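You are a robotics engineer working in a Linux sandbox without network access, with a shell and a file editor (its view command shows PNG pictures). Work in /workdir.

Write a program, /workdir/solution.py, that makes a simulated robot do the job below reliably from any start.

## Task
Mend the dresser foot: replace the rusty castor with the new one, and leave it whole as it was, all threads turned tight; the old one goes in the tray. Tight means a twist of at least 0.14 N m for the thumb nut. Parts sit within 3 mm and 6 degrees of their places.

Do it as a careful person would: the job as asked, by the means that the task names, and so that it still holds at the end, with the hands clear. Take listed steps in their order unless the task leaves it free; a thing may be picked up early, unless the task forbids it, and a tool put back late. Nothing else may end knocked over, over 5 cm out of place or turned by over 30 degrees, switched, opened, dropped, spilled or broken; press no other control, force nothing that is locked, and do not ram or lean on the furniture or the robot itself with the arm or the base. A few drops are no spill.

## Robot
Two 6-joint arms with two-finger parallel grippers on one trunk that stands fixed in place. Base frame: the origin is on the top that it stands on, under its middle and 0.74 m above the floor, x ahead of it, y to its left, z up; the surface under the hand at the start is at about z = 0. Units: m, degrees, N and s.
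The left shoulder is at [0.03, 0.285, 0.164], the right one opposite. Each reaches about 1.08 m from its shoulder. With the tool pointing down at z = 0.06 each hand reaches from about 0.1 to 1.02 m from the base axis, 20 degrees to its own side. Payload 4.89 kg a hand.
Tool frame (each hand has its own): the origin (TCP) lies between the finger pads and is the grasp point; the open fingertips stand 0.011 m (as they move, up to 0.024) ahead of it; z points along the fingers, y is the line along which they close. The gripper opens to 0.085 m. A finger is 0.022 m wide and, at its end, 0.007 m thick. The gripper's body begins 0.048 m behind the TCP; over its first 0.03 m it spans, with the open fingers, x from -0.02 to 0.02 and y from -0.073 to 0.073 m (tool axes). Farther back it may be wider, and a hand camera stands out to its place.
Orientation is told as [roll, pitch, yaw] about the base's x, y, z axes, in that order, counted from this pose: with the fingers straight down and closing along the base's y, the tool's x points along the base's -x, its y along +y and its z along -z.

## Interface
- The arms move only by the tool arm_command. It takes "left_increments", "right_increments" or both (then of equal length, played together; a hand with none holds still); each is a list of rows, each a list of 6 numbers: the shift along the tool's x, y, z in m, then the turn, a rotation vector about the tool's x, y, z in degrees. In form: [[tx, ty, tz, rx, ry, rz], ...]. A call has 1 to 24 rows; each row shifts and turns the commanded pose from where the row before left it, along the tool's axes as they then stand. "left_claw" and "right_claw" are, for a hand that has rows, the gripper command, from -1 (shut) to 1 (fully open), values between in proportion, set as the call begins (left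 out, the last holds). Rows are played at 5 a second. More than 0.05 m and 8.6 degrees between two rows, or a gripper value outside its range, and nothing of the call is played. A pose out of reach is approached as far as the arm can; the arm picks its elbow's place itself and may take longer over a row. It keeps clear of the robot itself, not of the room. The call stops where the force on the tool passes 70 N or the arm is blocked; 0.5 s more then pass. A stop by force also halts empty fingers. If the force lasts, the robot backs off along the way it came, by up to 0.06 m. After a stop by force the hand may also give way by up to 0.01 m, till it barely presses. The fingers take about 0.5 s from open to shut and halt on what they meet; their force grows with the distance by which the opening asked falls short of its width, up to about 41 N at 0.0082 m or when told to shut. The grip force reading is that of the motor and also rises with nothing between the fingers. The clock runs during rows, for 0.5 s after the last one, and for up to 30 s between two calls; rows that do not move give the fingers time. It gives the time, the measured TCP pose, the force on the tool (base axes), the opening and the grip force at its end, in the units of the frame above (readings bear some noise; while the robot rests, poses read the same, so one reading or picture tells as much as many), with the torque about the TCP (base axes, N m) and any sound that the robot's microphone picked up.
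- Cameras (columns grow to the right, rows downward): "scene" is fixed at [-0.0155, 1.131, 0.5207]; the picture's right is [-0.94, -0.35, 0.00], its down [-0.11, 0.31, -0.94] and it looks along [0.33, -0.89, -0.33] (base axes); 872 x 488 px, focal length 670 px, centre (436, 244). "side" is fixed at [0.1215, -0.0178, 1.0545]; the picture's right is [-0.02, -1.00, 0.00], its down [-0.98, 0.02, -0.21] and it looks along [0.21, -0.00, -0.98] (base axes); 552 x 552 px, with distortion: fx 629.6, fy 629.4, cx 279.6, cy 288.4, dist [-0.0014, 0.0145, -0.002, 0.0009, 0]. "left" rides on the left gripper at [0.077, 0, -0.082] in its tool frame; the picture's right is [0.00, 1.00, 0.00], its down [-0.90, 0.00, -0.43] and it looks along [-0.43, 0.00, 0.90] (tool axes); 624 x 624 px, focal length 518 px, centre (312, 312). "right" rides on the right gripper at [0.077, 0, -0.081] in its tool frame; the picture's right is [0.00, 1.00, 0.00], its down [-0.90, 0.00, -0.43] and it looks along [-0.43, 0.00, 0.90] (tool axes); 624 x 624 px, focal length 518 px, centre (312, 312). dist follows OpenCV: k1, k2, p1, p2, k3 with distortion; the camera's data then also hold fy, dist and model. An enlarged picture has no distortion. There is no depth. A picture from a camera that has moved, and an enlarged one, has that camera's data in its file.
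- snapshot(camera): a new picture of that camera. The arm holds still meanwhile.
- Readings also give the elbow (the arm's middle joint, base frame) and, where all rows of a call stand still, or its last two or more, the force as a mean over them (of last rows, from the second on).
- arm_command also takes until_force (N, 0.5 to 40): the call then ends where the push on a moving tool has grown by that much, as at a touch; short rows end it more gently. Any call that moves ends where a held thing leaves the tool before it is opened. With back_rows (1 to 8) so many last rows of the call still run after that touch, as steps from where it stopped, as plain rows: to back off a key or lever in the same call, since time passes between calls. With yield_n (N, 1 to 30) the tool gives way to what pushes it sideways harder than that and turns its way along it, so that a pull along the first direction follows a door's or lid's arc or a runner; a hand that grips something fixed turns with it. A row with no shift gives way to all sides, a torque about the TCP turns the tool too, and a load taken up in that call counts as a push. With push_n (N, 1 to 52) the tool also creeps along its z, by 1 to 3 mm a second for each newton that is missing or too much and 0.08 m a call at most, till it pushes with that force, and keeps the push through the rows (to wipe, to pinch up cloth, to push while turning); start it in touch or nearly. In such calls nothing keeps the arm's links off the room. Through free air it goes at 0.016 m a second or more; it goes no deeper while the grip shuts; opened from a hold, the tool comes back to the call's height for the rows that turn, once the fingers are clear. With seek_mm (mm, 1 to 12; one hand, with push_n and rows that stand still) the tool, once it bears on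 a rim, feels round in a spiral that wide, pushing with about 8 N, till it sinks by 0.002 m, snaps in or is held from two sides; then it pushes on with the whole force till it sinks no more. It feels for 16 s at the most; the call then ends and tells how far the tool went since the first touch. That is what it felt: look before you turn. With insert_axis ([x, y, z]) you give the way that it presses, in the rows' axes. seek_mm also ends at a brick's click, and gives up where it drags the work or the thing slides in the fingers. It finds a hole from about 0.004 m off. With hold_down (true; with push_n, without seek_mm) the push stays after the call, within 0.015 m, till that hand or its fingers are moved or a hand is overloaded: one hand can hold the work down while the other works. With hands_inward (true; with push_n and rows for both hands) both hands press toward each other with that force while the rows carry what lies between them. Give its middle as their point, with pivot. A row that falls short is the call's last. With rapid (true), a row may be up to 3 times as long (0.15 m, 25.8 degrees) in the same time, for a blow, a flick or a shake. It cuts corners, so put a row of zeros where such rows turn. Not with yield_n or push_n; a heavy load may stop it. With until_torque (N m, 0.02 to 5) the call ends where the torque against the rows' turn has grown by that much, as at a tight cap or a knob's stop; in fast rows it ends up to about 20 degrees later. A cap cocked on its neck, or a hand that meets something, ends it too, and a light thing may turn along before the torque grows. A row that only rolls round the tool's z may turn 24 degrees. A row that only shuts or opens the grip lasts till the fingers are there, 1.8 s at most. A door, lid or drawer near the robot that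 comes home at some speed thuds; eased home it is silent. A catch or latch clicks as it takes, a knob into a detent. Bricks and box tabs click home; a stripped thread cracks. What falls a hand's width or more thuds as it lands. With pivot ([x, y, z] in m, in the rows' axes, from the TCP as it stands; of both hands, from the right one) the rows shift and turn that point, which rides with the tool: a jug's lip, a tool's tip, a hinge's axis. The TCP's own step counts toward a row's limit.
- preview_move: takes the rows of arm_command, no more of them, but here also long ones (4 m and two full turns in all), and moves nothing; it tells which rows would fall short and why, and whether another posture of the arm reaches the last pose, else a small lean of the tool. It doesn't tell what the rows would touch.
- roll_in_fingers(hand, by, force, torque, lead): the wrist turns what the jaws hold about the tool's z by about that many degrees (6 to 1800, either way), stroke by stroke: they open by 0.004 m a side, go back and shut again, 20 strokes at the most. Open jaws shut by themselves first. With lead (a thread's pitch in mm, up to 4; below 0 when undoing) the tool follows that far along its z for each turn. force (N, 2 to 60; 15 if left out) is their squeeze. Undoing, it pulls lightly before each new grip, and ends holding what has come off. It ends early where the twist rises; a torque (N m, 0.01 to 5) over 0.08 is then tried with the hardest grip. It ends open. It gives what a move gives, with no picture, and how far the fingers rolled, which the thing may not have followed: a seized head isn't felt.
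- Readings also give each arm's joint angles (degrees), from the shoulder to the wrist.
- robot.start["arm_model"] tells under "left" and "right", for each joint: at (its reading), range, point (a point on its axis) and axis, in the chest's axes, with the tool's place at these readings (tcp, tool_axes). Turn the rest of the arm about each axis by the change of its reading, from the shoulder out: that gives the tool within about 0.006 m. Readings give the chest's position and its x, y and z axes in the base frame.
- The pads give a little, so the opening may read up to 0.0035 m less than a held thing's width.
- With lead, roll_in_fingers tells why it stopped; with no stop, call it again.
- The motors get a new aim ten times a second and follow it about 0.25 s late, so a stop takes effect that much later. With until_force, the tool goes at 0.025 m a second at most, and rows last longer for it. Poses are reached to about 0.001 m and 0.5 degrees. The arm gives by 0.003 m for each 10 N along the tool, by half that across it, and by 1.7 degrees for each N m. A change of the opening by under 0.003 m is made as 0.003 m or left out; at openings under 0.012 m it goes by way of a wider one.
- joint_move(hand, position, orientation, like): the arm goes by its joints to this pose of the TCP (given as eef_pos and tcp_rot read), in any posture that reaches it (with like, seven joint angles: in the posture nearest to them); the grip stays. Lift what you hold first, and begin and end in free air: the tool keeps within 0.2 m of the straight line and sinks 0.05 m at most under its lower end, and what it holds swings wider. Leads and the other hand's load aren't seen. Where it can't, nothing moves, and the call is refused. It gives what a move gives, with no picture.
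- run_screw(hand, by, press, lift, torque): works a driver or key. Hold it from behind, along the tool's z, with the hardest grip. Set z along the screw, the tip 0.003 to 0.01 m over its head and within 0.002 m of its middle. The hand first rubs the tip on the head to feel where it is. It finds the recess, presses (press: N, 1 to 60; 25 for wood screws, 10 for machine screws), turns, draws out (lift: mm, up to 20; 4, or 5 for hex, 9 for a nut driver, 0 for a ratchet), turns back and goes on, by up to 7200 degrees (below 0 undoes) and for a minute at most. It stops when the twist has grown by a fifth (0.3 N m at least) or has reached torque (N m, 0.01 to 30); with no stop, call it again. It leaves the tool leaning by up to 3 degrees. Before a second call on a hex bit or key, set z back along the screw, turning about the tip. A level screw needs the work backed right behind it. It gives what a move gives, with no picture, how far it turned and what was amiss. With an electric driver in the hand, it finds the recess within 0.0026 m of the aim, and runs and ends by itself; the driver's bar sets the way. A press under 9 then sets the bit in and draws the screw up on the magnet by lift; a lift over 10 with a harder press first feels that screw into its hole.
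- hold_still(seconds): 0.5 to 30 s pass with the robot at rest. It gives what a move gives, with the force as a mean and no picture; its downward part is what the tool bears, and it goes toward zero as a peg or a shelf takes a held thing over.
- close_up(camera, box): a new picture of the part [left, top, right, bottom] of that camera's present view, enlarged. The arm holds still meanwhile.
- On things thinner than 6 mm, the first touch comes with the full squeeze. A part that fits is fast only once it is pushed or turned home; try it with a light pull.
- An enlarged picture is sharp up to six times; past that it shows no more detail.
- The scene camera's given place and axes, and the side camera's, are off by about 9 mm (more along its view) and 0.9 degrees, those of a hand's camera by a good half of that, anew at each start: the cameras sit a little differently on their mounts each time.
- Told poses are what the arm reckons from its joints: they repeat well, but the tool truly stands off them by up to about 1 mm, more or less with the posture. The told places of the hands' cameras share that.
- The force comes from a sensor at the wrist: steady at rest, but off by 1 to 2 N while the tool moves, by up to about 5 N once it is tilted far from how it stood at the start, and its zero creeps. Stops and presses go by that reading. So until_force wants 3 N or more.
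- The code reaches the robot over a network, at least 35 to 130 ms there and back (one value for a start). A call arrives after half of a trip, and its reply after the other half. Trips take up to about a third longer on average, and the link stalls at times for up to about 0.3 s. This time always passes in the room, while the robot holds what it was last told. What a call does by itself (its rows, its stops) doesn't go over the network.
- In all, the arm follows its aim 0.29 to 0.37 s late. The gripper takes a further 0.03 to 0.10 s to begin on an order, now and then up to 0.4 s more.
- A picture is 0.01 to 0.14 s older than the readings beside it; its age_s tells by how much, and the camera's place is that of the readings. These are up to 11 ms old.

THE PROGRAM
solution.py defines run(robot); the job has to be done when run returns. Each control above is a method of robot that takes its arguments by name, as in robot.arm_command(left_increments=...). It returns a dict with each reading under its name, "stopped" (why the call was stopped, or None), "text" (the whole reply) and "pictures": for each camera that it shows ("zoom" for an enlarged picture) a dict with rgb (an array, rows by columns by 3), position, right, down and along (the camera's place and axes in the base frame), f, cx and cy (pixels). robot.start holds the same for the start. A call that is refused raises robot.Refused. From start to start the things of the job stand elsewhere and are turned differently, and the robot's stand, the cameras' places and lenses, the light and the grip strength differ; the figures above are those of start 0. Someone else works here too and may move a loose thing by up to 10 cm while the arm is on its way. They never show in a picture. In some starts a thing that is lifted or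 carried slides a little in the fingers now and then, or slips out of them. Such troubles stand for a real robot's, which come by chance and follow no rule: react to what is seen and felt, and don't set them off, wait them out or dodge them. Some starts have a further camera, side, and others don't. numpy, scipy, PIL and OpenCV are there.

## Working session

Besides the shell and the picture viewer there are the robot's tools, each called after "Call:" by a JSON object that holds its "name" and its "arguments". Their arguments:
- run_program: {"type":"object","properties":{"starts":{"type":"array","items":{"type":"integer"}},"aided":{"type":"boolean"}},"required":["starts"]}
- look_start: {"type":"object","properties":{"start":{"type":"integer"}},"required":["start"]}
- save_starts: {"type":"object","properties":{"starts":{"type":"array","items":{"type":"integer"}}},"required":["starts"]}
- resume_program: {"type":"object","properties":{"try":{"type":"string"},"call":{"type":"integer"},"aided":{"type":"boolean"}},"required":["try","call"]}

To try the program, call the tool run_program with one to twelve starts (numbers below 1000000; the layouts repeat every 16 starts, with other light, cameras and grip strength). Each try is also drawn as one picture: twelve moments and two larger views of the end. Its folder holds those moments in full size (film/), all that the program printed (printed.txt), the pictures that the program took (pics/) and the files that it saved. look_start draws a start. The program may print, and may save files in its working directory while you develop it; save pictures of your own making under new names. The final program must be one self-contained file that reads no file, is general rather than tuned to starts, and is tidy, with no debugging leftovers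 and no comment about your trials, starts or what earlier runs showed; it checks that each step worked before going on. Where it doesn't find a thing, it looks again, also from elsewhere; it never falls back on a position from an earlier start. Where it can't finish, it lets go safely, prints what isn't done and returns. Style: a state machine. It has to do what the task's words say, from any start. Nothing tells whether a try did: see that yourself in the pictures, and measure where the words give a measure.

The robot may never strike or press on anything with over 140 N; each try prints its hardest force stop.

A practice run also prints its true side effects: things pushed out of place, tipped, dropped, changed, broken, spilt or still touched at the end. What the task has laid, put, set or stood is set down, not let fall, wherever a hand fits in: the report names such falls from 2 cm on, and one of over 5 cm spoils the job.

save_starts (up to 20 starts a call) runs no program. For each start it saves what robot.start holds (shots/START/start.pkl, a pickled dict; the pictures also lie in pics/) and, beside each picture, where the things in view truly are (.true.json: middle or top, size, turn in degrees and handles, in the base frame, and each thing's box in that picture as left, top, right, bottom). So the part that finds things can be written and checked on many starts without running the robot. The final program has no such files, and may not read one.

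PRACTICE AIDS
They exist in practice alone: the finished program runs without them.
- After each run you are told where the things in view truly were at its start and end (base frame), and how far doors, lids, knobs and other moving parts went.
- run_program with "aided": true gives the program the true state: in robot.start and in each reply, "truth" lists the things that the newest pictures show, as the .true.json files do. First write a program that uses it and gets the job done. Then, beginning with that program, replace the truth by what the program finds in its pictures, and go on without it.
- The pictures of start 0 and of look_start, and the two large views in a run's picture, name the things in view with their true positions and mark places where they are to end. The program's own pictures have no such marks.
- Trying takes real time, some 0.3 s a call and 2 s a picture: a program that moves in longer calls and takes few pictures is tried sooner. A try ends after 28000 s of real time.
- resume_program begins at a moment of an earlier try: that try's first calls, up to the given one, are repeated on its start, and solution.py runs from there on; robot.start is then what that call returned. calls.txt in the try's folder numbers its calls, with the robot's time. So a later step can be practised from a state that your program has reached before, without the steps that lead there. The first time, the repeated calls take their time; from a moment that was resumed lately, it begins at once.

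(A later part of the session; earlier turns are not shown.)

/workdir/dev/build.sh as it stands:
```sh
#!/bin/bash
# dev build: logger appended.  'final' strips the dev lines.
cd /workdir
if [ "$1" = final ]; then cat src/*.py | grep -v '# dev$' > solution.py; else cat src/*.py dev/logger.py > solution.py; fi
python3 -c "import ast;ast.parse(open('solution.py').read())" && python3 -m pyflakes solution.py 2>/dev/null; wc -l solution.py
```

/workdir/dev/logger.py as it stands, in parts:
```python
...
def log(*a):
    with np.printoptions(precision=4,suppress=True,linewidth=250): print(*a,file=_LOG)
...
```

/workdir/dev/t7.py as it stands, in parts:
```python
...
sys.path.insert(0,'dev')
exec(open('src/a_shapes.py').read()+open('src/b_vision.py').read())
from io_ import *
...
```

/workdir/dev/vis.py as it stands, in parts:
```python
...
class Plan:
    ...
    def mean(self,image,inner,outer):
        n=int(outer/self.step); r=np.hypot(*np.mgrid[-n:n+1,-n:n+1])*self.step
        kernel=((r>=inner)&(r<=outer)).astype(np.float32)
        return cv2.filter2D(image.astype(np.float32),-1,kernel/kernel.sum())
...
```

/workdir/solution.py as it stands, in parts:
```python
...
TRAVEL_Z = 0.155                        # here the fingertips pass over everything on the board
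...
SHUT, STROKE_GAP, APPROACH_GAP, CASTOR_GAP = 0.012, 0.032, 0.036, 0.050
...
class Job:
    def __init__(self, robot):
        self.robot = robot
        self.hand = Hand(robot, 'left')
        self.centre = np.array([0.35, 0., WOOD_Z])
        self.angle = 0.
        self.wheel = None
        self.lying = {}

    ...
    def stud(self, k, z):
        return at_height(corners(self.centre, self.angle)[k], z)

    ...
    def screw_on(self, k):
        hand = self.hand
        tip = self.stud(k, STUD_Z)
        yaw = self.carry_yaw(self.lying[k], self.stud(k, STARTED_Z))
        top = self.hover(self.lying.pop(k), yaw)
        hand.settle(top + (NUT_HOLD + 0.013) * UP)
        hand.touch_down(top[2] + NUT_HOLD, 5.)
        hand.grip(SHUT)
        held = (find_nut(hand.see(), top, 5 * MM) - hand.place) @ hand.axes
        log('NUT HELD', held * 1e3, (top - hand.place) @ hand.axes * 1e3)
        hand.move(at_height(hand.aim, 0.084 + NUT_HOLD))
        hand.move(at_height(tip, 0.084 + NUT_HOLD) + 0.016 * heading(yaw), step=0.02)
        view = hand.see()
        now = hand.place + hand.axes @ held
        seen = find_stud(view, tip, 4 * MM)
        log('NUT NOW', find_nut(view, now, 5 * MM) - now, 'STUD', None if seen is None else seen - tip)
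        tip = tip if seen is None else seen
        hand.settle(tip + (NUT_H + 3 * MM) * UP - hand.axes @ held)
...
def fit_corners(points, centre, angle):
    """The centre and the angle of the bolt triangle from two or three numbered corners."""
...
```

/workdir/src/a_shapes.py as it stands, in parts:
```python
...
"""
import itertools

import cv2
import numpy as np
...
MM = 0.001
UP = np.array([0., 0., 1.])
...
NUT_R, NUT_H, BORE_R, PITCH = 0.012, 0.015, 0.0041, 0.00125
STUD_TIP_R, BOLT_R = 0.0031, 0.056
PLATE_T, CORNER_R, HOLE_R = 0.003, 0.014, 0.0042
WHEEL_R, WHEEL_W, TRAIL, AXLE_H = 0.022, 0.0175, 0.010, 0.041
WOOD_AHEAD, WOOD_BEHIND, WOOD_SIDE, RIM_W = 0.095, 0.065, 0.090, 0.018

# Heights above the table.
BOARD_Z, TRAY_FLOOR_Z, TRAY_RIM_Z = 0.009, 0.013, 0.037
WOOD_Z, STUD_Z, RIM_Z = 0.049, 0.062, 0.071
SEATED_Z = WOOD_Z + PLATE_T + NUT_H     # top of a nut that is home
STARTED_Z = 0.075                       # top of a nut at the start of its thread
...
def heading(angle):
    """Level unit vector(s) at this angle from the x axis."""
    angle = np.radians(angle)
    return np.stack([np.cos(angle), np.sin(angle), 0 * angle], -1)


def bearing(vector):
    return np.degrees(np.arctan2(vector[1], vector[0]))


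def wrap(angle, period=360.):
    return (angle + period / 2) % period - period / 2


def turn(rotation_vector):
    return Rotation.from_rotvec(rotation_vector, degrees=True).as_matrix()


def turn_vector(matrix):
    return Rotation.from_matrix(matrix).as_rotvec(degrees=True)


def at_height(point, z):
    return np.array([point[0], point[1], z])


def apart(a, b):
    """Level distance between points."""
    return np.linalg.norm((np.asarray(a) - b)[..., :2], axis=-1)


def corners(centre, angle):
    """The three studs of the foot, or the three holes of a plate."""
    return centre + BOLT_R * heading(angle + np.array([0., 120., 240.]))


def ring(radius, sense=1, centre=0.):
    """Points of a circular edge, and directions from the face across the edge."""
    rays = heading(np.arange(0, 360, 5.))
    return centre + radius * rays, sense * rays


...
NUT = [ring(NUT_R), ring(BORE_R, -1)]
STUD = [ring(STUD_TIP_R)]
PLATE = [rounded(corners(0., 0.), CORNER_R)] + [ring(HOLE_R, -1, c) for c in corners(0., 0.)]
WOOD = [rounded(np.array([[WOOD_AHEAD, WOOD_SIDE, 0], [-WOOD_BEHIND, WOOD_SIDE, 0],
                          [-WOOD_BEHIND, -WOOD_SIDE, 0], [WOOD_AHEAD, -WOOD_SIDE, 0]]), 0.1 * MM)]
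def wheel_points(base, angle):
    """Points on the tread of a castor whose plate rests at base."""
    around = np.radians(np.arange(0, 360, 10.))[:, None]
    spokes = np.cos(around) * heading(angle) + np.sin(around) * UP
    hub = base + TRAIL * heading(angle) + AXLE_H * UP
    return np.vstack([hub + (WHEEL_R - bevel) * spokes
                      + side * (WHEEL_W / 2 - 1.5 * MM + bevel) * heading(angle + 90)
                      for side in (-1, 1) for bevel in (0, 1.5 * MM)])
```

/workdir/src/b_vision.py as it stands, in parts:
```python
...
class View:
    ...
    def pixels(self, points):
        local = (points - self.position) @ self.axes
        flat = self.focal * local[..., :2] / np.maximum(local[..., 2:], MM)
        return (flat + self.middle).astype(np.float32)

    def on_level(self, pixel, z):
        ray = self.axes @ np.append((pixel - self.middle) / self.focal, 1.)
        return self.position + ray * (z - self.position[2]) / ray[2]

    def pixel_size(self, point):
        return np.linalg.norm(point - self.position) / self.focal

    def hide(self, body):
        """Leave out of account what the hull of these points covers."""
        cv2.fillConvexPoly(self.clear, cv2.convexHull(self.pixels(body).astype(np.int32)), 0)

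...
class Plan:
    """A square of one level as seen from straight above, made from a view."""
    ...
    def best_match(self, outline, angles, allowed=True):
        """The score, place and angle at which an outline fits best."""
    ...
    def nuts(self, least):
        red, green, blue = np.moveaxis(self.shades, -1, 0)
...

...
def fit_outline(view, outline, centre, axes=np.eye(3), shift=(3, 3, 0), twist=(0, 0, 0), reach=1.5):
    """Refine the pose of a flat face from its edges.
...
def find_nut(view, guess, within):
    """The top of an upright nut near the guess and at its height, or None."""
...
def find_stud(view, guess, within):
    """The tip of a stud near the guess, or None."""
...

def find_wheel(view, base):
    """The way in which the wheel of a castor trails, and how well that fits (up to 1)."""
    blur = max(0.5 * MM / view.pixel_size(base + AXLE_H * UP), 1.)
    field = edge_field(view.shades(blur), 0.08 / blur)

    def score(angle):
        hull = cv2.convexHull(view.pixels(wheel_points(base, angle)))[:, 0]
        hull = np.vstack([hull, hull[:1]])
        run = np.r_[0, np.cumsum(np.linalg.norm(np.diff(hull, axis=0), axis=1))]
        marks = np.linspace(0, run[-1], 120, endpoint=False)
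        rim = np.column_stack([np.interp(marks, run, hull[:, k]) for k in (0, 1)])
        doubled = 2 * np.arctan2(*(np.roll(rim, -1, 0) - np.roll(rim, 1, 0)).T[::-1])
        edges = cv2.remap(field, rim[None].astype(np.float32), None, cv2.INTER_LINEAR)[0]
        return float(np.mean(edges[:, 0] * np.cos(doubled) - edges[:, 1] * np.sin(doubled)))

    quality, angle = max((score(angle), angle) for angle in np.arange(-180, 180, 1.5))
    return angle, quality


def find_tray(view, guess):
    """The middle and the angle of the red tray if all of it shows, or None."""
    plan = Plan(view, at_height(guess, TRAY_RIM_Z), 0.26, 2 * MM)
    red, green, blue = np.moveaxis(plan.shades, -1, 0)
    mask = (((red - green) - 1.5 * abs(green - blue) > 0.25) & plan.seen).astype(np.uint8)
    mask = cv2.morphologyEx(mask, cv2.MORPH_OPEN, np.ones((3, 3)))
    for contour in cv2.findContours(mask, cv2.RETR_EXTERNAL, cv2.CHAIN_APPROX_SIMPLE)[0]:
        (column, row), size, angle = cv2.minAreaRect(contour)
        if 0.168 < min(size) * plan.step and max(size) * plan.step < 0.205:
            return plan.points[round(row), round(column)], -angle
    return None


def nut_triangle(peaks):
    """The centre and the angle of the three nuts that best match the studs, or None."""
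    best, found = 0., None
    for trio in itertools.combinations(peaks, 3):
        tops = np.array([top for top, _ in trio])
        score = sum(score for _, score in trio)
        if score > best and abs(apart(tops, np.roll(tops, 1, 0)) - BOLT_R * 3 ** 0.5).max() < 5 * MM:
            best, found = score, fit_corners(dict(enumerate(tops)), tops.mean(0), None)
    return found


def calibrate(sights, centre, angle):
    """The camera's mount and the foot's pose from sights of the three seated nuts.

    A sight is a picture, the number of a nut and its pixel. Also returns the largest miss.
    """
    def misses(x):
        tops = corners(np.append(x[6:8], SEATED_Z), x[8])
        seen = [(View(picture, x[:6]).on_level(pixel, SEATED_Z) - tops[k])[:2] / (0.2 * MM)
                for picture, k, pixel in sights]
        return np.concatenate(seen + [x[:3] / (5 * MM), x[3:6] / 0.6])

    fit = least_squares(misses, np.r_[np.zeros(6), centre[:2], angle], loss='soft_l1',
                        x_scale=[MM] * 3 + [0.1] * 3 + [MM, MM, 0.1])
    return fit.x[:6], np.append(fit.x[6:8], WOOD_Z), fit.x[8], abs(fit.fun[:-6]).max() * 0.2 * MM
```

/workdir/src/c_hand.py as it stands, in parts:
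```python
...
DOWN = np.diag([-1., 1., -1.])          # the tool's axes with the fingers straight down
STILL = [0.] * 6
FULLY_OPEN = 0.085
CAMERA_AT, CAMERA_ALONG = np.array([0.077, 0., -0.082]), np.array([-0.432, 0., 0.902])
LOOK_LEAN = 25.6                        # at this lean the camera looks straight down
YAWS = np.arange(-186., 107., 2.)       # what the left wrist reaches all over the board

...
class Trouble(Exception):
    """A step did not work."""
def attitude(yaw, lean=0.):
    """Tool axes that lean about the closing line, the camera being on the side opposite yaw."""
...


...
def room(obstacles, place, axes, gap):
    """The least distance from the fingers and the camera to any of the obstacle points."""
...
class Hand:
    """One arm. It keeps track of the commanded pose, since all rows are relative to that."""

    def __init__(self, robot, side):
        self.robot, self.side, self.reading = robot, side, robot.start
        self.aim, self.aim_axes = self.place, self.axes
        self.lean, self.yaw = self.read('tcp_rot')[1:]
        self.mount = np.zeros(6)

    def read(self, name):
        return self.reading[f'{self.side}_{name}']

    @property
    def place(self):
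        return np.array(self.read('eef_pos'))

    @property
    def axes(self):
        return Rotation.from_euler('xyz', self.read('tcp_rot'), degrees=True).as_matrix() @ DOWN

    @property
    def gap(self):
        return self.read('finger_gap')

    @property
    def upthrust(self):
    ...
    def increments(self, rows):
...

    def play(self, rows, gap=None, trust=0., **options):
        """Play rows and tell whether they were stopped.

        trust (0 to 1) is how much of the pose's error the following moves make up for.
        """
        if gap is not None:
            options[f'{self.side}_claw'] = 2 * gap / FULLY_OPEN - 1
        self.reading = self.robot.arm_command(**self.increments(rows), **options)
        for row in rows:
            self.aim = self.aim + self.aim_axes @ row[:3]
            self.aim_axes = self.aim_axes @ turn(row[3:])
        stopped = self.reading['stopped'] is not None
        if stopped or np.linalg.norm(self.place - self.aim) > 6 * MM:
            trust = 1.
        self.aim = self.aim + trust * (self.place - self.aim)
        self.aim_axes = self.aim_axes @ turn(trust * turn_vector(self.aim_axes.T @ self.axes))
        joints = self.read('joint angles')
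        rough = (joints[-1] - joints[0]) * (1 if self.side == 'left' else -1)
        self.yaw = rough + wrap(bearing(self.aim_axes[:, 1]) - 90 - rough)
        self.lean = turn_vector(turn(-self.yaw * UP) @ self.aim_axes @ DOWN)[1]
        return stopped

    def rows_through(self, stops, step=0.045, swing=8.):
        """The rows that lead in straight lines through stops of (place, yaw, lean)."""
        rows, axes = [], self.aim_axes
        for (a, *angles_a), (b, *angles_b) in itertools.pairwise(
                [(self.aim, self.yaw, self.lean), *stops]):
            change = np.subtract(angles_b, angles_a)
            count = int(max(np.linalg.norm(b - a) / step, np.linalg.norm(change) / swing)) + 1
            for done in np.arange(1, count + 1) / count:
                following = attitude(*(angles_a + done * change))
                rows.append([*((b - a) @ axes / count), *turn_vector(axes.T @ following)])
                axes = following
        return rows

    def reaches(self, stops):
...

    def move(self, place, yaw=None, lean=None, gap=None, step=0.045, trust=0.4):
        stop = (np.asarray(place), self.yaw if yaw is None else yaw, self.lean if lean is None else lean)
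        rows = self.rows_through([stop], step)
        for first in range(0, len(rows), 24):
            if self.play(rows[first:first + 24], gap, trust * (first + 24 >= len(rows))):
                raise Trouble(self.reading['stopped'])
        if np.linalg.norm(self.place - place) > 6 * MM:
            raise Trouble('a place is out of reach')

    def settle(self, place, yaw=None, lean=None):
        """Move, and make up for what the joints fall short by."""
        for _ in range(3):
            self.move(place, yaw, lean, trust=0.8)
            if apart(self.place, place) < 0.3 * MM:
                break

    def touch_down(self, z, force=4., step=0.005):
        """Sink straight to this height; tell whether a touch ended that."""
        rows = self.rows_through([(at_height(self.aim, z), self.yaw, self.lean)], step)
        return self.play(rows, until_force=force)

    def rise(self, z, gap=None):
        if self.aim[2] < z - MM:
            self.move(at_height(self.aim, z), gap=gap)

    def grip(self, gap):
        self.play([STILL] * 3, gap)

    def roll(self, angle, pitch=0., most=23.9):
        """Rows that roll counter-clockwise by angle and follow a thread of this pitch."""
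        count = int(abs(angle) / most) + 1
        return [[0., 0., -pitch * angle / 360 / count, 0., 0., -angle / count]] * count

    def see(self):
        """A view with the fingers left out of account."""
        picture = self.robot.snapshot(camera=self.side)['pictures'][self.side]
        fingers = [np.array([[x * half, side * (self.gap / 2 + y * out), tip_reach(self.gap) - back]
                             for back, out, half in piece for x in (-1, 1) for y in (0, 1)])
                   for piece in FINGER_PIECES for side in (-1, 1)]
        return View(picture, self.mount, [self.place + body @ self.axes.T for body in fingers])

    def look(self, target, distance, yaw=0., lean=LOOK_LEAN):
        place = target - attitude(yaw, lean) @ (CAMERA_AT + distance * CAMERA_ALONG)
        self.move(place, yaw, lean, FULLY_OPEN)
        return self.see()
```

```bash
cd /workdir && cp -r src dev/src_v1 && python3 - <<'EOF'
import re
p='src/a_shapes.py'; s=open(p).read()
s=s.replace("import itertools\n","import itertools\nfrom dataclasses import dataclass\n")
s=s.replace("WOOD_AHEAD, WOOD_BEHIND, WOOD_SIDE, RIM_W = 0.095, 0.065, 0.090, 0.018\n","WOOD_AHEAD, WOOD_BEHIND, WOOD_SIDE, RIM_W = 0.095, 0.065, 0.090, 0.018\nTRAY_HALF = 0.092\n")
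s=s.replace('''def ring(radius, sense=1, centre=0.):''','''def fit_corners(points, angle):
    """The centre and the angle of the bolt triangle from some of its corners, given by number."""
    seen, model = np.array(list(points.values())), corners(0., angle)[list(points)]
    a, b = (p[:, 0] + 1j * p[:, 1] for p in (seen - seen.mean(0), model - model.mean(0)))
    angle += np.degrees(np.angle((a * b.conj()).sum()))
    return (seen - corners(0., angle)[list(points)]).mean(0), angle


def ring(radius, sense=1, centre=0.):''')
open(p,'w').write(s)

p='src/b_vision.py'; s=open(p).read()
a=s.index('def find_wheel'); 
s=s[:a]+'''def find_plate(view, guess, within, angles, outline=PLATE, avoid=None):
    """The centre and the axes of a castor plate's top near the guess, or None."""
    plan = Plan(view, guess, within + 0.08, max(0.8 * MM, 2 * view.pixel_size(guess)))
    allowed = apart(plan.points, guess) < within
    if avoid is not None:
        allowed &= apart(plan.points, view.on_level(view.pixels(avoid), guess[2])) > 0.05
    score, centre, angle = plan.best_match(outline, angles, allowed)
    centre, axes, quality = fit_outline(view, outline, centre, turn(angle * UP), (3, 3, 3), (3, 3, 3))
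    log('PLATE', round(score, 2), round(quality, 2), centre - guess, turn_vector(axes @ turn(-angle * UP)))  # dev
    return (centre, axes) if score > 0.35 and quality > 0.5 else None


def find_wood(view, guess, angle):
    """The centre and the angle of the foot from the outline of its wood, or None."""
    plan = Plan(view, guess, 0.26, 1.5 * MM)
    score, centre, angle = plan.best_match(WOOD, angle + np.arange(-45, 46, 1.5))
    centre, axes, _ = fit_outline(view, WOOD, centre, turn(angle * UP), twist=(0, 0, 2), reach=2.)
    log('WOOD', round(score, 2), centre - guess, round(bearing(axes[:, 0]), 1))  # dev
    return (centre, bearing(axes[:, 0])) if score > 0.5 else None


'''+s[a:]
a=s.index('def find_tray'); b=s.index('def calibrate')
s=s[:a]+'''def find_tray(view, guess):
    """The middle of the square that best covers what is red, and the share of it seen so."""
    plan = Plan(view, at_height(guess, TRAY_RIM_Z), 0.3, 3 * MM)
    red, green, blue = np.moveaxis(plan.shades, -1, 0)
    votes = np.where((red - green) - 1.5 * abs(green - blue) > 0.25, 1., -1.) * plan.seen
    offsets = (plan.points - at_height(guess, TRAY_RIM_Z))[55:-55, 55:-55]
    scores = []
    for angle in range(0, 90, 5):
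        square = abs(offsets @ turn(angle * UP)).max(-1) < TRAY_HALF
        scores.append(cv2.filter2D(votes, -1, square / square.sum(), borderType=cv2.BORDER_CONSTANT))
    score = np.max(scores, 0)
    return at_height(plan.points[score > score.max() - 0.01].mean(0), TRAY_FLOOR_Z), score.max()


def find_seated_nuts(view, guess):
    """The centre and the angle of the foot from the triangle of its three nuts, or None."""
    peaks = Plan(view, at_height(guess, SEATED_Z), 0.25, MM).nuts(0.5)
    for trio in itertools.combinations([top for top, _ in peaks], 3):
        tops = np.array(trio)
        if abs(apart(tops, np.roll(tops, 1, 0)) - BOLT_R * 3 ** 0.5).max() < 5 * MM:
            centre = tops.mean(0)
            wood = Plan(view, at_height(centre, WOOD_Z), 0.16, 1.5 * MM)
            near = apart(wood.points, centre) < 15 * MM
            spokes = [bearing(top - centre) for top in tops]
            return centre, wood.best_match(WOOD, spokes, near)[2]
    return None


'''+s[b:]
open(p,'w').write(s)

p='src/c_hand.py'; s=open(p).read()
s=s.replace("FULLY_OPEN = 0.085\n","FULLY_OPEN, SHUT, THINNEST = 0.085, 0.012, 0.018\n")
s=s.replace("        self.mount = np.zeros(6)\n","        self.mount = np.zeros(6)\n        self.squeezing = False\n")
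a=s.index('    def play(self'); b=s.index('    def rows_through')
s=s[:a]+'''    def play(self, rows, gap=None, trust=0., **until):
        """Play rows and tell whether the given force or torque ended them."""
        claw = {}
        if gap is not None:
            claw[f'{self.side}_claw'], self.squeezing = 2 * gap / FULLY_OPEN - 1, gap == SHUT
        stopped = None
        while rows and not stopped:
            batch, rows = rows[:24], rows[24:]
            self.reading = self.robot.arm_command(**self.increments(batch), **claw, **until)
            stopped = self.reading['stopped']
            self.track(batch, 1. if stopped else 0. if rows else trust)
        if self.squeezing and not self.holding:
            raise Trouble('there is nothing between the fingers')
        if stopped and 'asked' not in stopped:
            raise Trouble(stopped)
        return bool(stopped)

    def track(self, rows, trust):
        """Follow the commanded pose; trust (0 to 1) is how far the measured one corrects it."""
        for row in rows:
            self.aim = self.aim + self.aim_axes @ row[:3]
            self.aim_axes = self.aim_axes @ turn(row[3:])
        if np.linalg.norm(self.place - self.aim) > 6 * MM:
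            trust = 1.
        self.aim = self.aim + trust * (self.place - self.aim)
        self.aim_axes = self.aim_axes @ turn(trust * turn_vector(self.aim_axes.T @ self.axes))
        joints = self.read('joint angles')
        rough = (joints[-1] - joints[0]) * (1 if self.side == 'left' else -1)
        self.yaw = rough + wrap(bearing(self.aim_axes[:, 1]) - 90 - rough)
        self.lean = turn_vector(turn(-self.yaw * UP) @ self.aim_axes @ DOWN)[1]

'''+s[b:]
s=s.replace('''    @property
    def upthrust(self):''','''    @property
    def holding(self):
        return self.squeezing and self.gap > THINNEST

    @property
    def upthrust(self):''')
a=s.index('    def move(self'); b=s.index('    def see(self')
s=s[:a]+'''    def move(self, place, yaw=None, lean=None, gap=None, step=0.045, trust=0.4):
        yaw, lean = self.yaw if yaw is None else yaw, self.lean if lean is None else lean
        self.play(self.rows_through([(np.asarray(place), yaw, lean)], step), gap, trust)
        if np.linalg.norm(self.place - place) > 6 * MM:
            raise Trouble('a place is out of reach')

    def settle(self, place, yaw=None, lean=None):
        """Move, and make up for what the joints fall short by."""
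        for _ in range(3):
            self.move(place, yaw, lean, step=0.02, trust=0.8)
            if apart(self.place, place) < 0.4 * MM:
                break

    def rise(self, z):
        if self.aim[2] < z - MM:
            self.move(at_height(self.aim, z))

    def shift_rows(self, height, step):
        """Rows that go straight up by this height."""
        count = int(abs(height) / step) + 1
        return [[*(height / count * UP @ self.aim_axes), 0., 0., 0.]] * count

    def feel_to(self, z, force=5.):
        """Go straight up or down to this height, where nothing should be in the way."""
        if self.play(self.shift_rows(z - self.aim[2], 5 * MM), until_force=force):
            raise Trouble('something is in the way')

    def touch_down(self, z, beyond=5 * MM):
        """Sink to a touch that is due at height z; returns how far above z the hand ends."""
        slow = min(self.aim[2] - z, 5 * MM)
        rows = self.shift_rows(z + slow - self.aim[2], 5 * MM) + self.shift_rows(-slow - beyond, 1.5 * MM)
        if not self.play(rows, until_force=4.):
            raise Trouble('there is nothing underneath')
        return self.place[2] - z

    def grip(self, gap):
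        self.play([STILL] * 3, gap)

    def roll_rows(self, angle, pitch=0., most=23.9):
        """Rows that roll counter-clockwise by angle and follow a thread of this pitch."""
        count = int(abs(angle) / most) + 1
        return [[0., 0., -pitch * angle / 360 / count, 0., 0., -angle / count]] * count

'''+s[b:]
a=s.index('    def look(self')
s=s[:a]+'''    def look(self, target, distance, yaw, lean):
        """A view of the target from this far off, or None if the arm does not get there."""
        self.rise(TRAVEL_Z)
        place = target - attitude(yaw, lean) @ (CAMERA_AT + distance * CAMERA_ALONG)
        if not self.reaches([(place, yaw, lean)]):
            return None
        self.move(place, yaw, lean, FULLY_OPEN)
        return self.see()

    def views(self, target, distance):
        """Views of the target: from straight above, then from farther off and other sides."""
        for farther, yaw in ((0., 0.), (0., 45.), (0.12, 0.), (0.06, -45.), (0.12, 80.)):
            view = self.look(target, distance + farther, yaw, LOOK_LEAN)
            if view is not None:
                yield view
'''
s=s.replace("YAWS = np.arange","TRAVEL_Z = 0.155                        # from here up the fingers pass over all on the board\nYAWS = np.arange")
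open(p,'w').write(s)
EOF
cat > src/d_job.py <<'EOF'

# ------------------------------------------------------------------ things

STUDS = corners(0., 0.)
RESTS = np.array([[0.068, -0.050, 0.], [0.030, 0.058, 0.], [0.020, -0.063, 0.]])


@dataclass
class Foot:
    """Its own frame lies on the table under the castor, with x towards the first stud."""
    centre: np.ndarray
    angle: float

    def place(self, spots):
        return at_height(self.centre, 0.) + spots @ turn(self.angle * UP).T

    def spot(self, places):
        return (places - at_height(self.centre, 0.)) @ turn(self.angle * UP)

    def covers(self, place):
        ahead, left, _ = self.spot(place)
        return -WOOD_BEHIND < ahead < WOOD_AHEAD and abs(left) < WOOD_SIDE

    def edges(self):
        """Points on the edges of the wood and of the rim along its far and left sides."""
        wood = WOOD[0][0][::3]
        rim = wood[(wood[:, 0] > WOOD_AHEAD) | (wood[:, 1] > WOOD_SIDE)] + RIM_Z * UP
        return self.place(np.vstack([wood + WOOD_Z * UP, rim, rim + [RIM_W, RIM_W, 0.]]))


@dataclass(eq=False)
class Nut:
    """stage is 'to undo', 'stray', 'laid', 'started' or 'tight'; spot is its top, on the foot."""
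    stud: int
    spot: np.ndarray
    stage: str = 'to undo'


@dataclass(eq=False)
class Castor:
    """stage is 'mounted', 'loose' or 'in tray'; base is the middle of the plate's underside."""
    stage: str
    base: np.ndarray = None
    axes: np.ndarray = None
    wheel: float = None
    berth: np.ndarray = None            # where it may be set down if its way is barred

    @property
    def angle(self):
        return bearing(self.axes[:, 0])

    def grasp_point(self, yaw, lean):
        """The tool point for holding it by the cheeks of its fork."""
        return (self.base + 6 * MM * heading(self.wheel) + (AXLE_H + 2 * MM) * UP
                - 5 * MM * attitude(yaw, lean)[:, 2])


# --------------------------------------------------------------------- job

WORK_AREA = np.array([0.35, 0., BOARD_Z])
BESIDE = np.array([-0.06, 0.24, 0.])    # from the foot to where the search for the tray begins
CARRY_Z = 0.078                         # a carried plate passes over the foot at this height
NUT_CARRY_Z = 0.081                     # so does the top of a carried nut
NUT_HOLD = 0.014                        # from a held nut's top up to the tool point
HOVER = 0.026                           # from there up to where the hand looks at the nut
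STROKE_GAP, NUT_GAP, CASTOR_GAP = 0.032, 0.036, 0.050
TIGHT = 0.23                            # N m, well over the 0.14 that is asked for
MOST_TURNS, MOST_TROUBLES = 10, 14


class Job:
    """The state machine. A state does one step, checks it and returns the next state."""

    def __init__(self, robot):
        self.robot, self.hand = robot, Hand(robot, 'left')
        self.foot = self.tray = None
        self.nuts = [Nut(k, at_height(STUDS[k], SEATED_Z)) for k in (1, 0, 2)]
        self.old, self.new = Castor('mounted'), Castor('loose')
        self.nut = None                 # the nut being worked on
        self.load = None                # the loose thing in the fingers
        self.turn_due = 0.              # how far a held castor turns on its way
        self.roomy = False

    def run(self):
        state, troubles = self.choose, 0
        while state is not None:
            log('STATE', state.__name__)  # dev
            try:
                state = state()
            except (Trouble, self.robot.Refused) as trouble:
                print(f'Trouble in {state.__name__}: {trouble}.')
                log('TROUBLE', state.__name__, trouble)  # dev
                troubles += 1
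                if state == self.give_up:
                    break
                elif troubles > MOST_TROUBLES:
                    state = self.give_up
                elif state in (self.recover, self.lay_nut, self.set_castor_down):
                    state = self.let_go
                else:
                    state = self.recover

    # ---- states that steer

    def choose(self):
        if not self.roomy:
            return self.make_room
        if self.foot is None:
            return self.survey
        self.locate_foot()
        if self.select('stray'):
            return self.fetch_stray_nut
        if self.select('to undo'):
            return self.undo_nut
        if self.old.stage != 'in tray':
            return self.take_old_castor
        if self.new.stage != 'mounted':
            return self.take_new_castor
        if self.select('started'):
            return self.do_up_nut
        if self.select('laid'):
            return self.take_nut
        return self.inspect

    def recover(self):
        """Put what is still in the fingers in a safe place."""
        if self.load is None or not self.hand.holding:
            return self.let_go
        return self.lay_nut if self.load is self.nut else self.set_castor_down

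    def let_go(self):
        """Open the fingers, setting down on the spot what they hold, and get clear."""
        hand, load = self.hand, self.load
        if load in self.nuts:
            load.stage, load.spot = 'stray', self.foot.spot(hand.place)
        elif load is not None:
            load.stage, load.base = 'loose', at_height(hand.place, BOARD_Z)
        self.load = None
        if load is not None and hand.holding:
            hand.play(hand.shift_rows(-hand.place[2], 3 * MM), until_force=4.)
        hand.grip(max(hand.gap, CASTOR_GAP if load in (self.old, self.new) else NUT_GAP))
        hand.rise(TRAVEL_Z)
        return self.choose

    def give_up(self):
        undone = [f'a nut is {nut.stage}' for nut in self.nuts if nut.stage != 'tight']
        undone += ['the new castor is not on the foot'] * (self.new.stage != 'mounted')
        undone += ['the old castor is not in the tray'] * (self.old.stage != 'in tray')
        print(f"Not done: {'; '.join(undone) or 'the last check'}.")
        self.let_go()

    # ---- states that prepare and conclude

    def make_room(self):
        """Fold the right arm up, so that the left one reaches the whole board."""
        self.hand.rise(0.36)
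        self.hand.move([0.45, 0.25, 0.36])
        right = Hand(self.robot, 'right', self.hand.reading)
        right.rise(0.40)
        for place in ([0.48, -0.22, 0.58], [0.35, -0.08, 0.62], [0.12, -0.05, 0.66]):
            right.move(place)
        self.roomy = True
        return self.survey

    def survey(self):
        """Find the foot, and the camera's true mount from seeing its nuts from all sides."""
        hand = self.hand
        centre, angle = self.seek('the foot', find_seated_nuts, [WORK_AREA], 0.42)
        sights = []
        for look in ((0.28, 0, LOOK_LEAN), (0.21, 90, 0), (0.19, 10, 0), (0.21, -70, 0), (0.19, -150, 0)):
            view = hand.look(centre, *look)
            for k, guess in enumerate(corners(centre, angle) if view else []):
                top = find_nut(view, guess, 22 * MM)
                if top is not None:
                    sights.append((view.picture, k, view.pixels(top)))
        if len(sights) < 9:
            raise Trouble('the nuts are not seen from enough sides')
        mount, centre, angle, miss = calibrate(sights, centre, angle)
        log('SURVEY', mount, centre, round(angle, 1), round(miss * 1e3, 2), len(sights))  # dev
        if miss > 1.5 * MM:
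            raise Trouble('the views of the nuts do not agree')
        hand.mount, self.foot = mount, Foot(centre, angle)
        return self.choose

    def inspect(self):
        """See that all is as it should be, and leave the hand high above it."""
        def nuts_home(view, _):
            tops = [find_nut(view, self.foot.place(nut.spot), 3 * MM) for nut in self.nuts]
            return tops if all(top is not None for top in tops) else None

        self.seek('the three nuts', nuts_home, [self.foot.centre], 0.28)
        self.check_tray()
        self.hand.rise(0.30)
        print('Done: the new castor is on, its nuts are tight and the old one is in the tray.')

    # ---- states for the nuts

    def undo_nut(self):
        hand, nut = self.hand, self.nut
        first, last = self.free_sector()
        self.reach_for_nut(first)
        for _ in range(int(MOST_TURNS * 360 / (last - first))):
            self.stroke(last)
            if nut.spot[2] > STARTED_Z - MM and self.comes_away():
                self.load = nut
                return self.lay_nut
            self.swing_back(first)
        raise Trouble('the nut does not come off')

    def lay_nut(self):
        """Set the held nut down at its rest on the foot's bare wood."""
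        hand, nut = self.hand, self.nut
        rest = self.foot.place(at_height(RESTS[nut.stud], WOOD_Z + NUT_H))
        self.carry_nut(rest)
        hand.touch_down(rest[2] + NUT_HOLD, 12 * MM)
        hand.grip(NUT_GAP)
        self.load, nut.stage, nut.spot = None, 'laid', self.foot.spot(rest)
        self.look_at_nut()
        return self.choose

    def fetch_stray_nut(self):
        nut = self.nut
        top = self.seek('a nut', self.stray_nut, [self.foot.place(nut.spot), WORK_AREA], 0.28)
        nut.spot = self.foot.spot(top)
        self.pick_up_nut(self.foot.place(at_height(RESTS[nut.stud], WOOD_Z + NUT_H)))
        return self.lay_nut

    def take_nut(self):
        """Bring a nut onto the tip of its stud."""
        hand = self.hand
        goal = self.foot.place(at_height(STUDS[self.nut.stud], STARTED_Z))
        self.pick_up_nut(goal)
        self.carry_nut(goal)
        view, due = hand.see(), hand.place - NUT_HOLD * hand.axes[:, 2] * -1
        top = find_nut(view, due, 1.5 * MM)
        log('NUT HELD', None if top is None else (top - due) * 1e3)  # dev
        if top is None:
            raise Trouble('the nut has slid in the fingers')
        hand.settle(hand.place + at_height(goal - top, 0.))
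        miss = hand.touch_down(STARTED_Z + NUT_HOLD)
        log('TOUCH', round(miss * 1e3, 1))  # dev
        if miss > 4 * MM:
            raise Trouble('the nut does not go onto its stud')
        return self.start_nut

    def start_nut(self):
        """Turn the nut under a light push until its thread holds it against a pull."""
        hand, nut = self.hand, self.nut
        nut.spot = at_height(STUDS[nut.stud], STARTED_Z)
        first, last = self.free_sector()
        for _ in range(3):
            hand.play(hand.roll_rows(last - hand.yaw) + hand.shift_rows(-MM, MM))
            self.stroke(first)
            if not self.comes_away():
                hand.grip(NUT_GAP)
                self.load, nut.stage = None, 'started'
                return self.do_up_nut
            hand.touch_down(STARTED_Z + NUT_HOLD)
            nut.spot[2] = STARTED_Z
        raise Trouble('the thread does not take the nut')

    def do_up_nut(self):
        first, last = self.free_sector()
        self.reach_for_nut(last)
        for _ in range(int(MOST_TURNS * 360 / (last - first))):
            near = self.nut.spot[2] < SEATED_Z + 1.5 * MM
            if self.stroke(first, 8. if near else 23.9, until_torque=0.1):
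                return self.tighten_nut
            self.swing_back(last)
        self.nut.stage = 'to undo'
        raise Trouble('the nut does not come home')

    def tighten_nut(self):
        """Turn on in small steps until the twist is high, then see that the nut is down."""
        hand, nut = self.hand, self.nut
        first, last = self.free_sector()
        for _ in range(3):
            self.swing_back(last)
            idle = hand.twist
            hand.grip(SHUT)
            while hand.yaw > first + 2 and hand.twist - idle < TIGHT:
                hand.play(hand.roll_rows(-2.9, PITCH, 1.5) + [STILL])
            if hand.twist - idle >= TIGHT:
                break
        else:
            raise Trouble('the nut does not get tight')
        log('TWIST', round(hand.twist - idle, 2))  # dev
        hand.grip(NUT_GAP)
        top, _, quality = fit_outline(hand.see(), NUT, at_height(hand.place, SEATED_Z + MM),
                                      shift=(0, 0, 3), reach=3.)
        log('HOME', round((top[2] - SEATED_Z) * 1e3, 1), round(quality, 2), round((nut.spot[2] - SEATED_Z) * 1e3, 1))  # dev
        if quality < 0.4 or top[2] > SEATED_Z + 1.5 * MM:
            nut.stage = 'to undo'
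            raise Trouble('the nut binds before it is down')
        nut.stage, nut.spot[2] = 'tight', SEATED_Z
        return self.choose

    # ---- states for the castors

    def take_old_castor(self):
        self.locate_tray()
        if self.old.stage == 'mounted':
            self.locate_foot()
        else:
            self.locate_castor(self.old, [self.old.base, WORK_AREA])
        self.take_castor(self.old, self.tray, (0., -30., -60., 30., 60.))
        return self.put_in_tray

    def put_in_tray(self):
        hand, castor = self.hand, self.old
        self.carry(at_height(castor.base, CARRY_Z))
        castor.berth = self.tray
        for _ in range(4):
            self.carry(at_height(self.tray, CARRY_Z), self.turn_due)
            tray, share = find_tray(self.look_at_load(), self.tray)
            log('TRAY NOW', tray - self.tray, round(share, 2))  # dev
            if share < 0.03:
                break
            moved, self.tray = apart(tray, self.tray), tray
            if moved < 10 * MM:
                self.carry(at_height(castor.base, TRAY_RIM_Z + 8 * MM))
                self.set_down(TRAY_FLOOR_Z)
                self.check_tray()
                return self.choose
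        raise Trouble('the tray is not under the castor')

    def take_new_castor(self):
        castor = self.new
        sides = [self.foot.centre + BESIDE * [1, side, 1] for side in (-1, 1)]
        self.locate_castor(castor, [castor.base] * (castor.base is not None) + sides + [WORK_AREA])
        turn_due = wrap(self.foot.angle - castor.angle)
        self.take_castor(castor, self.foot.centre, (turn_due, turn_due - 360 * np.sign(turn_due)))
        return self.bring_to_foot

    def bring_to_foot(self):
        """Hold the new castor over the foot, a little aside, and see the studs past it."""
        castor, foot = self.new, self.foot
        away = at_height(castor.base - foot.centre, 0.)
        if np.linalg.norm(away) > 0.2:
            self.carry(castor.base - away * (1 - 0.2 / np.linalg.norm(away)), self.turn_due)
        self.carry(at_height(castor.base, CARRY_Z))
        aside = 0.03 * heading(self.hand.yaw + self.turn_due)
        self.carry(at_height(foot.centre, CARRY_Z) + aside, self.turn_due)
        view = self.look_at_load()
        tips = {k: find_stud(view, tip, 5 * MM) for k, tip in enumerate(foot.place(STUDS + STUD_Z * UP))}
        tips = {k: tip for k, tip in tips.items() if tip is not None}
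        log('STUDS', {k: (tip - foot.place(STUDS[k]))[:2] * 1e3 for k, tip in tips.items()})  # dev
        if not tips:
            raise Trouble('the studs are not where they were')
        centre, foot.angle = fit_corners(tips, foot.angle)
        foot.centre = at_height(centre, WOOD_Z)
        return self.seat_castor

    def seat_castor(self):
        castor, foot = self.new, self.foot
        for tolerance in (0., 0.5 * MM, 0.7 * MM, MM, 1.3 * MM):
            change = wrap(foot.angle - castor.angle, 120)
            misses = apart(corners(castor.base, foot.angle - change), foot.place(STUDS))
            log('ALIGN', misses * 1e3)  # dev
            if misses.max() < tolerance:
                self.set_down(WOOD_Z)
                castor.stage = 'mounted'
                return self.choose
            self.carry(at_height(foot.centre, STUD_Z + 5 * MM), change, exactly=True)
            self.look_at_load()
        raise Trouble('the holes do not come over the studs')

    def set_castor_down(self):
        castor = self.load
        self.hand.rise(CARRY_Z + AXLE_H + 7 * MM)
        self.hand.move(at_height(castor.berth, self.hand.aim[2]), step=0.03)
        return self.let_go

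    # ---- finding things

    def select(self, stage):
        self.nut = next((nut for nut in self.nuts if nut.stage == stage), None)
        return self.nut is not None

    def seek(self, name, find, places, distance):
        """Look at one place after another, from several sides, until find gives something."""
        for place in places:
            for view in self.hand.views(place, distance):
                found = find(view, place)
                if found is not None:
                    return found
        raise Trouble(f'{name} cannot be seen')

    def locate_foot(self):
        """Bring the poses of the foot and of the castor on it up to date."""
        foot = self.foot
        castor = next((castor for castor in (self.old, self.new) if castor.stage == 'mounted'), None)

        def find(view, place):
            wood = find_wood(view, at_height(place, WOOD_Z), foot.angle)
            return wood and (view, *wood)

        for _ in range(3):
            view, centre, foot.angle = self.seek('the foot', find, [foot.centre, WORK_AREA], 0.28)
            foot.centre = centre
            if apart(view.position, centre) < 0.02:
                break
        if castor is not None:
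            plate = find_plate(view, centre + PLATE_T * UP, 4 * MM, [foot.angle], PLATE[:1])
            if plate is not None:
                foot.centre, foot.angle = at_height(plate[0], WOOD_Z), bearing(plate[1][:, 0])
            castor.base, castor.axes = foot.centre, turn(foot.angle * UP)
            castor.wheel, quality = find_wheel(view, castor.base)
            log('WHEEL', wrap(castor.wheel - foot.angle - 180), round(quality, 2))  # dev
        log('FOOT', foot.centre, round(foot.angle, 1))  # dev

    def locate_tray(self):
        def find(view, place):
            middle, share = find_tray(view, place)
            log('TRAY', middle, round(share, 2))  # dev
            return middle if share > 0.4 else None

        sides = [self.foot.centre + BESIDE * [1, side, 1] for side in (1, -1)]
        self.tray = self.seek('the tray', find, [self.tray] * (self.tray is not None) + sides, 0.36)

    def locate_castor(self, castor, places):
        """Find a loose castor, first roughly and then from close by."""
        other = self.new if castor is self.old else self.old

        def roughly(view, place):
            for z in (TRAY_FLOOR_Z, STUD_Z - 5 * MM):
                plate = find_plate(view, at_height(place, z), 0.18, np.arange(0, 120, 3.), avoid=other.base)
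                if plate is not None:
                    return plate
            return None

        def closely(view, place):
            plate = find_plate(view, place, 15 * MM, np.arange(0, 120, 2.))
            return plate and (view, *plate)

        top, _ = self.seek('a castor', roughly, places, 0.36)
        view, top, axes = self.seek('a castor', closely, [top], 0.26)
        castor.base = top - PLATE_T * UP
        castor.wheel, quality = find_wheel(view, castor.base)
        due = castor.wheel + 180 if castor.axes is None else castor.angle
        castor.axes = axes @ turn(120 * round(wrap(due - bearing(axes[:, 0])) / 120) * UP)
        log('CASTOR', castor.base, round(castor.angle, 1), castor.wheel, round(quality, 2))  # dev

    def check_tray(self):
        self.old.stage = 'loose'
        self.locate_castor(self.old, [self.old.base, WORK_AREA])
        tray, share = find_tray(self.hand.see(), self.old.base)
        log('IN TRAY', tray - self.old.base, round(share, 2))  # dev
        if share < 0.3 or apart(tray, self.old.base) > 0.035 or self.old.base[2] > TRAY_FLOOR_Z + 6 * MM:
            raise Trouble('the old castor does not lie in the tray')
        self.old.stage = 'in tray'

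    def stray_nut(self, view, place):
        """The top of a nut in the view that is none of those whose places are known."""
        known = [view.pixels(self.foot.place(nut.spot)) for nut in self.nuts if nut.stage != 'stray']
        for z, on_foot in ((WOOD_Z + NUT_H + MM, True), (BOARD_Z + NUT_H, False)):
            for guess, _ in Plan(view, at_height(place, z), 0.16, 0.8 * MM).nuts(0.45):
                pixel = view.pixels(guess)
                if self.foot.covers(guess) != on_foot or any(np.linalg.norm(pixel - p) < 15 for p in known):
                    continue
                if apart(guess, self.foot.place(STUDS)).min() < 6 * MM:
                    guess = view.on_level(pixel, STARTED_Z)
                top = find_nut(view, guess, 3 * MM)
                if top is not None:
                    return top
        return None

    def look_at_nut(self):
        """Hover over the nut being worked on and note where its top is."""
        nut = self.nut
        due = self.foot.place(nut.spot)
        self.hand.move(due + (NUT_HOLD + HOVER) * UP)
        top = find_nut(self.hand.see(), due, 8 * MM)
        log('NUT', None if top is None else (top - due) * 1e3)  # dev
        if top is None:
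            if nut.stage == 'laid':
                nut.stage = 'stray'
            raise Trouble('a nut is not where it was')
        nut.spot = self.foot.spot(top)
        return top

    def look_at_load(self):
        """Note how the castor sits in the fingers; returns the view with it left out."""
        castor, view = self.load, self.hand.see()
        view.hide(wheel_points(castor.base, castor.wheel))
        plate = find_plate(view, castor.base + PLATE_T * UP, 15 * MM, castor.angle + np.arange(-21, 22, 1.5))
        if plate is None:
            raise Trouble('the plate of the held castor is not seen')
        castor.base, castor.axes = plate[0] - PLATE_T * plate[1][:, 2], plate[1]
        view.hide(plate[0] + 1.03 * PLATE[0][0] @ castor.axes.T)
        return view

    # ---- handling the nuts

    def obstacles(self, *ends):
        """Points of all that the fingers must miss while they bring a nut to or from the ends."""
        points = [self.foot.edges()]
        points += [wheel_points(c.base, c.wheel) for c in (self.old, self.new) if c.wheel is not None]
        points += [self.foot.place(nut.spot) + NUT[0][0] for nut in self.nuts if nut is not self.nut]
        points += [tip + STUD[0][0] for tip in self.foot.place(STUDS + STUD_Z * UP)
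                   if apart(ends, tip).min() > 8 * MM]
        return np.vstack(points)

    def free_sector(self):
        """The yaws between which the fingers can turn the nut without meeting wheel or rim."""
        top = self.foot.place(at_height(STUDS[self.nut.stud], SEATED_Z))
        obstacles = self.obstacles(top)
        runs = [list(yaws) for free, yaws in itertools.groupby(
            YAWS, lambda yaw: room(obstacles, top + NUT_HOLD * UP, attitude(yaw), STROKE_GAP) > 1.5 * MM) if free]
        best = max(runs, key=lambda run: min(run[-1] - run[0], 90) - 0.01 * abs(np.mean(run) + 20), default=[0])
        half = min(best[-1] - best[0], 90) / 2
        log('SECTOR', best[0], best[-1])  # dev
        if half < 15:
            raise Trouble('there is no room to turn a nut')
        return np.mean(best) - half, np.mean(best) + half

    def nut_way(self, start, goal):
        """The yaw and the height at which there is most room to carry a nut."""
        obstacles = self.obstacles(start, goal)
        for z in (NUT_CARRY_Z, TRAVEL_Z):
            tops = [start, goal, *np.linspace(at_height(start, z - 5 * MM), at_height(goal, z - 5 * MM), 8)]
            rooms = np.array([min(room(obstacles, top + NUT_HOLD * UP, attitude(yaw), NUT_GAP) for top in tops)
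                              for yaw in YAWS])
            if rooms.max() > 2 * MM:
                break
        best = np.argmax(np.minimum(rooms, 8 * MM) - 0.01 * MM * abs(YAWS - self.hand.yaw))
        log('WAY', YAWS[best], z, round(rooms[best] * 1e3, 1))  # dev
        return YAWS[best], z

    def reach_for_nut(self, yaw):
        """Put the open fingers round the nut being worked on."""
        hand = self.hand
        hand.rise(TRAVEL_Z)
        hand.move(at_height(self.foot.place(self.nut.spot), TRAVEL_Z), yaw, 0., NUT_GAP)
        top = self.look_at_nut()
        hand.settle(top + (NUT_HOLD + 13 * MM) * UP)
        hand.feel_to(top[2] + NUT_HOLD)

    def pick_up_nut(self, goal):
        self.reach_for_nut(self.nut_way(self.foot.place(self.nut.spot), goal)[0])
        self.load = self.nut
        self.hand.grip(SHUT)

    def carry_nut(self, goal):
        hand = self.hand
        yaw, z = self.nut_way(hand.place - NUT_HOLD * UP, goal)
        if abs(yaw - hand.yaw) > 2 and apart(hand.place, self.foot.place(STUDS)).min() > 8 * MM:
            yaw = hand.yaw
        hand.feel_to(z + NUT_HOLD)
        hand.play(hand.roll_rows(yaw - hand.yaw))
        hand.move(at_height(goal, z + NUT_HOLD), step=0.02)

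    def stroke(self, yaw, most=23.9, **until):
        """Grip the nut and turn it along its thread until the hand has this yaw."""
        hand, start = self.hand, self.hand.yaw
        ended = hand.play([STILL] + hand.roll_rows(yaw - start, PITCH, most), SHUT, **until)
        self.nut.spot[2] += PITCH * (hand.yaw - start) / 360
        return ended

    def swing_back(self, yaw):
        self.hand.play([STILL] + self.hand.roll_rows(yaw - self.hand.yaw), STROKE_GAP, 0.2)

    def comes_away(self):
        """Pull lightly at the held nut: either it rises, or the pull grows and is eased again."""
        hand = self.hand
        z, aim_z, idle = hand.place[2], hand.aim[2], min(hand.upthrust, 0.)
        for _ in range(6):
            hand.play(hand.shift_rows(1.2 * MM, 2 * MM) + [STILL] * 2)
            if hand.upthrust < max(idle - 3., -5.):
                break
            if hand.place[2] > z + 2.5 * MM:
                log('PULL free', hand.upthrust, idle)  # dev
                return True
        log('PULL held', hand.upthrust, idle, round((hand.place[2] - z) * 1e3, 1))  # dev
        hand.play(hand.shift_rows(aim_z - hand.aim[2], 3 * MM))
        return False

    # ---- handling the castors

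    def plan_grasp(self, castor, goal, turns):
        """A yaw and a lean for taking a castor, and a turn with which it reaches the goal."""
        yaws = sorted(wrap(castor.wheel) + np.arange(-360., 361., 180.), key=lambda yaw: abs(yaw + 30))
        for lean, yaw, turn_due in itertools.product((0., 15., 25., 35., -15.), yaws, turns):
            if -250 < min(yaw, yaw + turn_due) and max(yaw, yaw + turn_due) < 115:
                here = castor.grasp_point(yaw, lean)
                there = goal + turn(turn_due * UP) @ (here - castor.base)
                if self.hand.reaches([(here + 0.08 * UP, yaw, lean), (here, yaw, lean),
                                      (there + 0.07 * UP, yaw + turn_due, lean), (there, yaw + turn_due, lean)]):
                    log('GRASP', yaw, lean, turn_due)  # dev
                    return yaw, lean, turn_due
        raise Trouble('a castor is out of reach')

    def take_castor(self, castor, goal, turns):
        hand = self.hand
        yaw, lean, self.turn_due = self.plan_grasp(castor, goal, turns)
        place = castor.grasp_point(yaw, lean)
        hand.rise(TRAVEL_Z)
        hand.move(at_height(place, max(TRAVEL_Z, place[2] + 0.06)), yaw, lean, CASTOR_GAP)
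        hand.move(place + 0.055 * UP)
        if find_plate(hand.see(), castor.base + PLATE_T * UP, 4 * MM, [castor.angle]) is None:
            raise Trouble('a castor is not where it was')
        hand.feel_to(place[2])
        hand.grip(SHUT)
        lift = 0.018 if self.foot.covers(castor.base) else 0.008
        hand.feel_to(place[2] + lift, 10.)
        self.load, castor.stage, castor.berth = castor, 'loose', castor.base
        castor.base = castor.base + lift * UP

    def carry(self, base, turn_by=0., exactly=False):
        """Bring the held castor's base to this place, turned by this much and held level."""
        hand, castor = self.hand, self.load
        yaw = hand.yaw + turn_by
        lean = hand.lean - np.degrees(np.arcsin(castor.axes[:, 2] @ heading(hand.yaw)))
        change = attitude(yaw, lean) @ hand.axes.T
        place = base + change @ (hand.place - castor.base)
        if exactly:
            hand.settle(place, yaw, lean)
        else:
            hand.move(place, yaw, lean, step=0.03)
        castor.base, castor.axes = base + hand.place - place, change @ castor.axes
        castor.wheel += turn_by
        self.turn_due = 0. if turn_by else self.turn_due

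    def set_down(self, z):
        hand, castor = self.hand, self.load
        miss = hand.touch_down(hand.place[2] + z - castor.base[2], 8 * MM)
        log('SET DOWN', round(miss * 1e3, 1))  # dev
        if miss > 4 * MM:
            raise Trouble('the castor does not come all the way down')
        hand.grip(CASTOR_GAP)
        self.load, castor.base = None, at_height(castor.base, z)


def run(robot):
    Job(robot).run()
EOF
python3 - <<'EOF'
p='/workdir/src/c_hand.py'; s=open(p).read()
s=s.replace("def __init__(self, robot, side):\n        self.robot, self.side, self.reading = robot, side, robot.start","def __init__(self, robot, side, reading):\n        self.robot, self.side, self.reading = robot, side, reading")
open(p,'w').write(s)
p='/workdir/src/d_job.py'; s=open(p).read()
s=s.replace("Hand(robot, 'left')","Hand(robot, 'left', robot.start)").replace("hand.place - NUT_HOLD * hand.axes[:, 2] * -1","hand.place + NUT_HOLD * hand.axes[:, 2]")
open(p,'w').write(s)
EOF
dev/build.sh; grep -h -o "stopped in row [0-9]* (left hand): [^;]*" runs/013*/log.txt | sed 's/row [0-9]*//' | sort | uniq -c; sed -n 1,30p dev/io_.py
```

```text
1238 solution.py
     26 stopped in  (left hand): FORCE
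      1 stopped in  (left hand): the held thing left the tool
      7 stopped in  (left hand): the torque grew by the amount asked
import json,glob,cv2,numpy as np
def load(f):
    d=json.load(open(f[:-4]+'.json')); d={k:(np.array(v) if isinstance(v,list) else v) for k,v in d.items()}
    d['rgb']=cv2.imread(f)[...,::-1].copy(); d['file']=f; return d
def pics(run): return [load(f) for f in sorted(glob.glob(run+'/pics/*.png'),key=lambda f:int(f.split('/')[-1].split('_')[0])) if '/000_' not in f]
def tile(ims,cols,sz,out,labels=None):
    T=[]
    for i,im in enumerate(ims):
        im=np.asarray(im,np.float32)
        if im.ndim==2: im=np.dstack([im]*3)
        im=cv2.resize(im,(sz,sz),interpolation=cv2.INTER_AREA if im.shape[0]>sz else cv2.INTER_CUBIC)
        im=np.ascontiguousarray(np.clip(im*min(3,235/max(1,np.percentile(im,99))),0,255).astype(np.uint8)[...,::-1])
        if labels: cv2.putText(im,str(labels[i]),(3,13),0,0.42,(0,255,255),1)
        T.append(im)
    while len(T)%cols: T.append(T[0]*0)
    cv2.imwrite(out,np.vstack([np.hstack(T[i:i+cols]) for i in range(0,len(T),cols)]))
```

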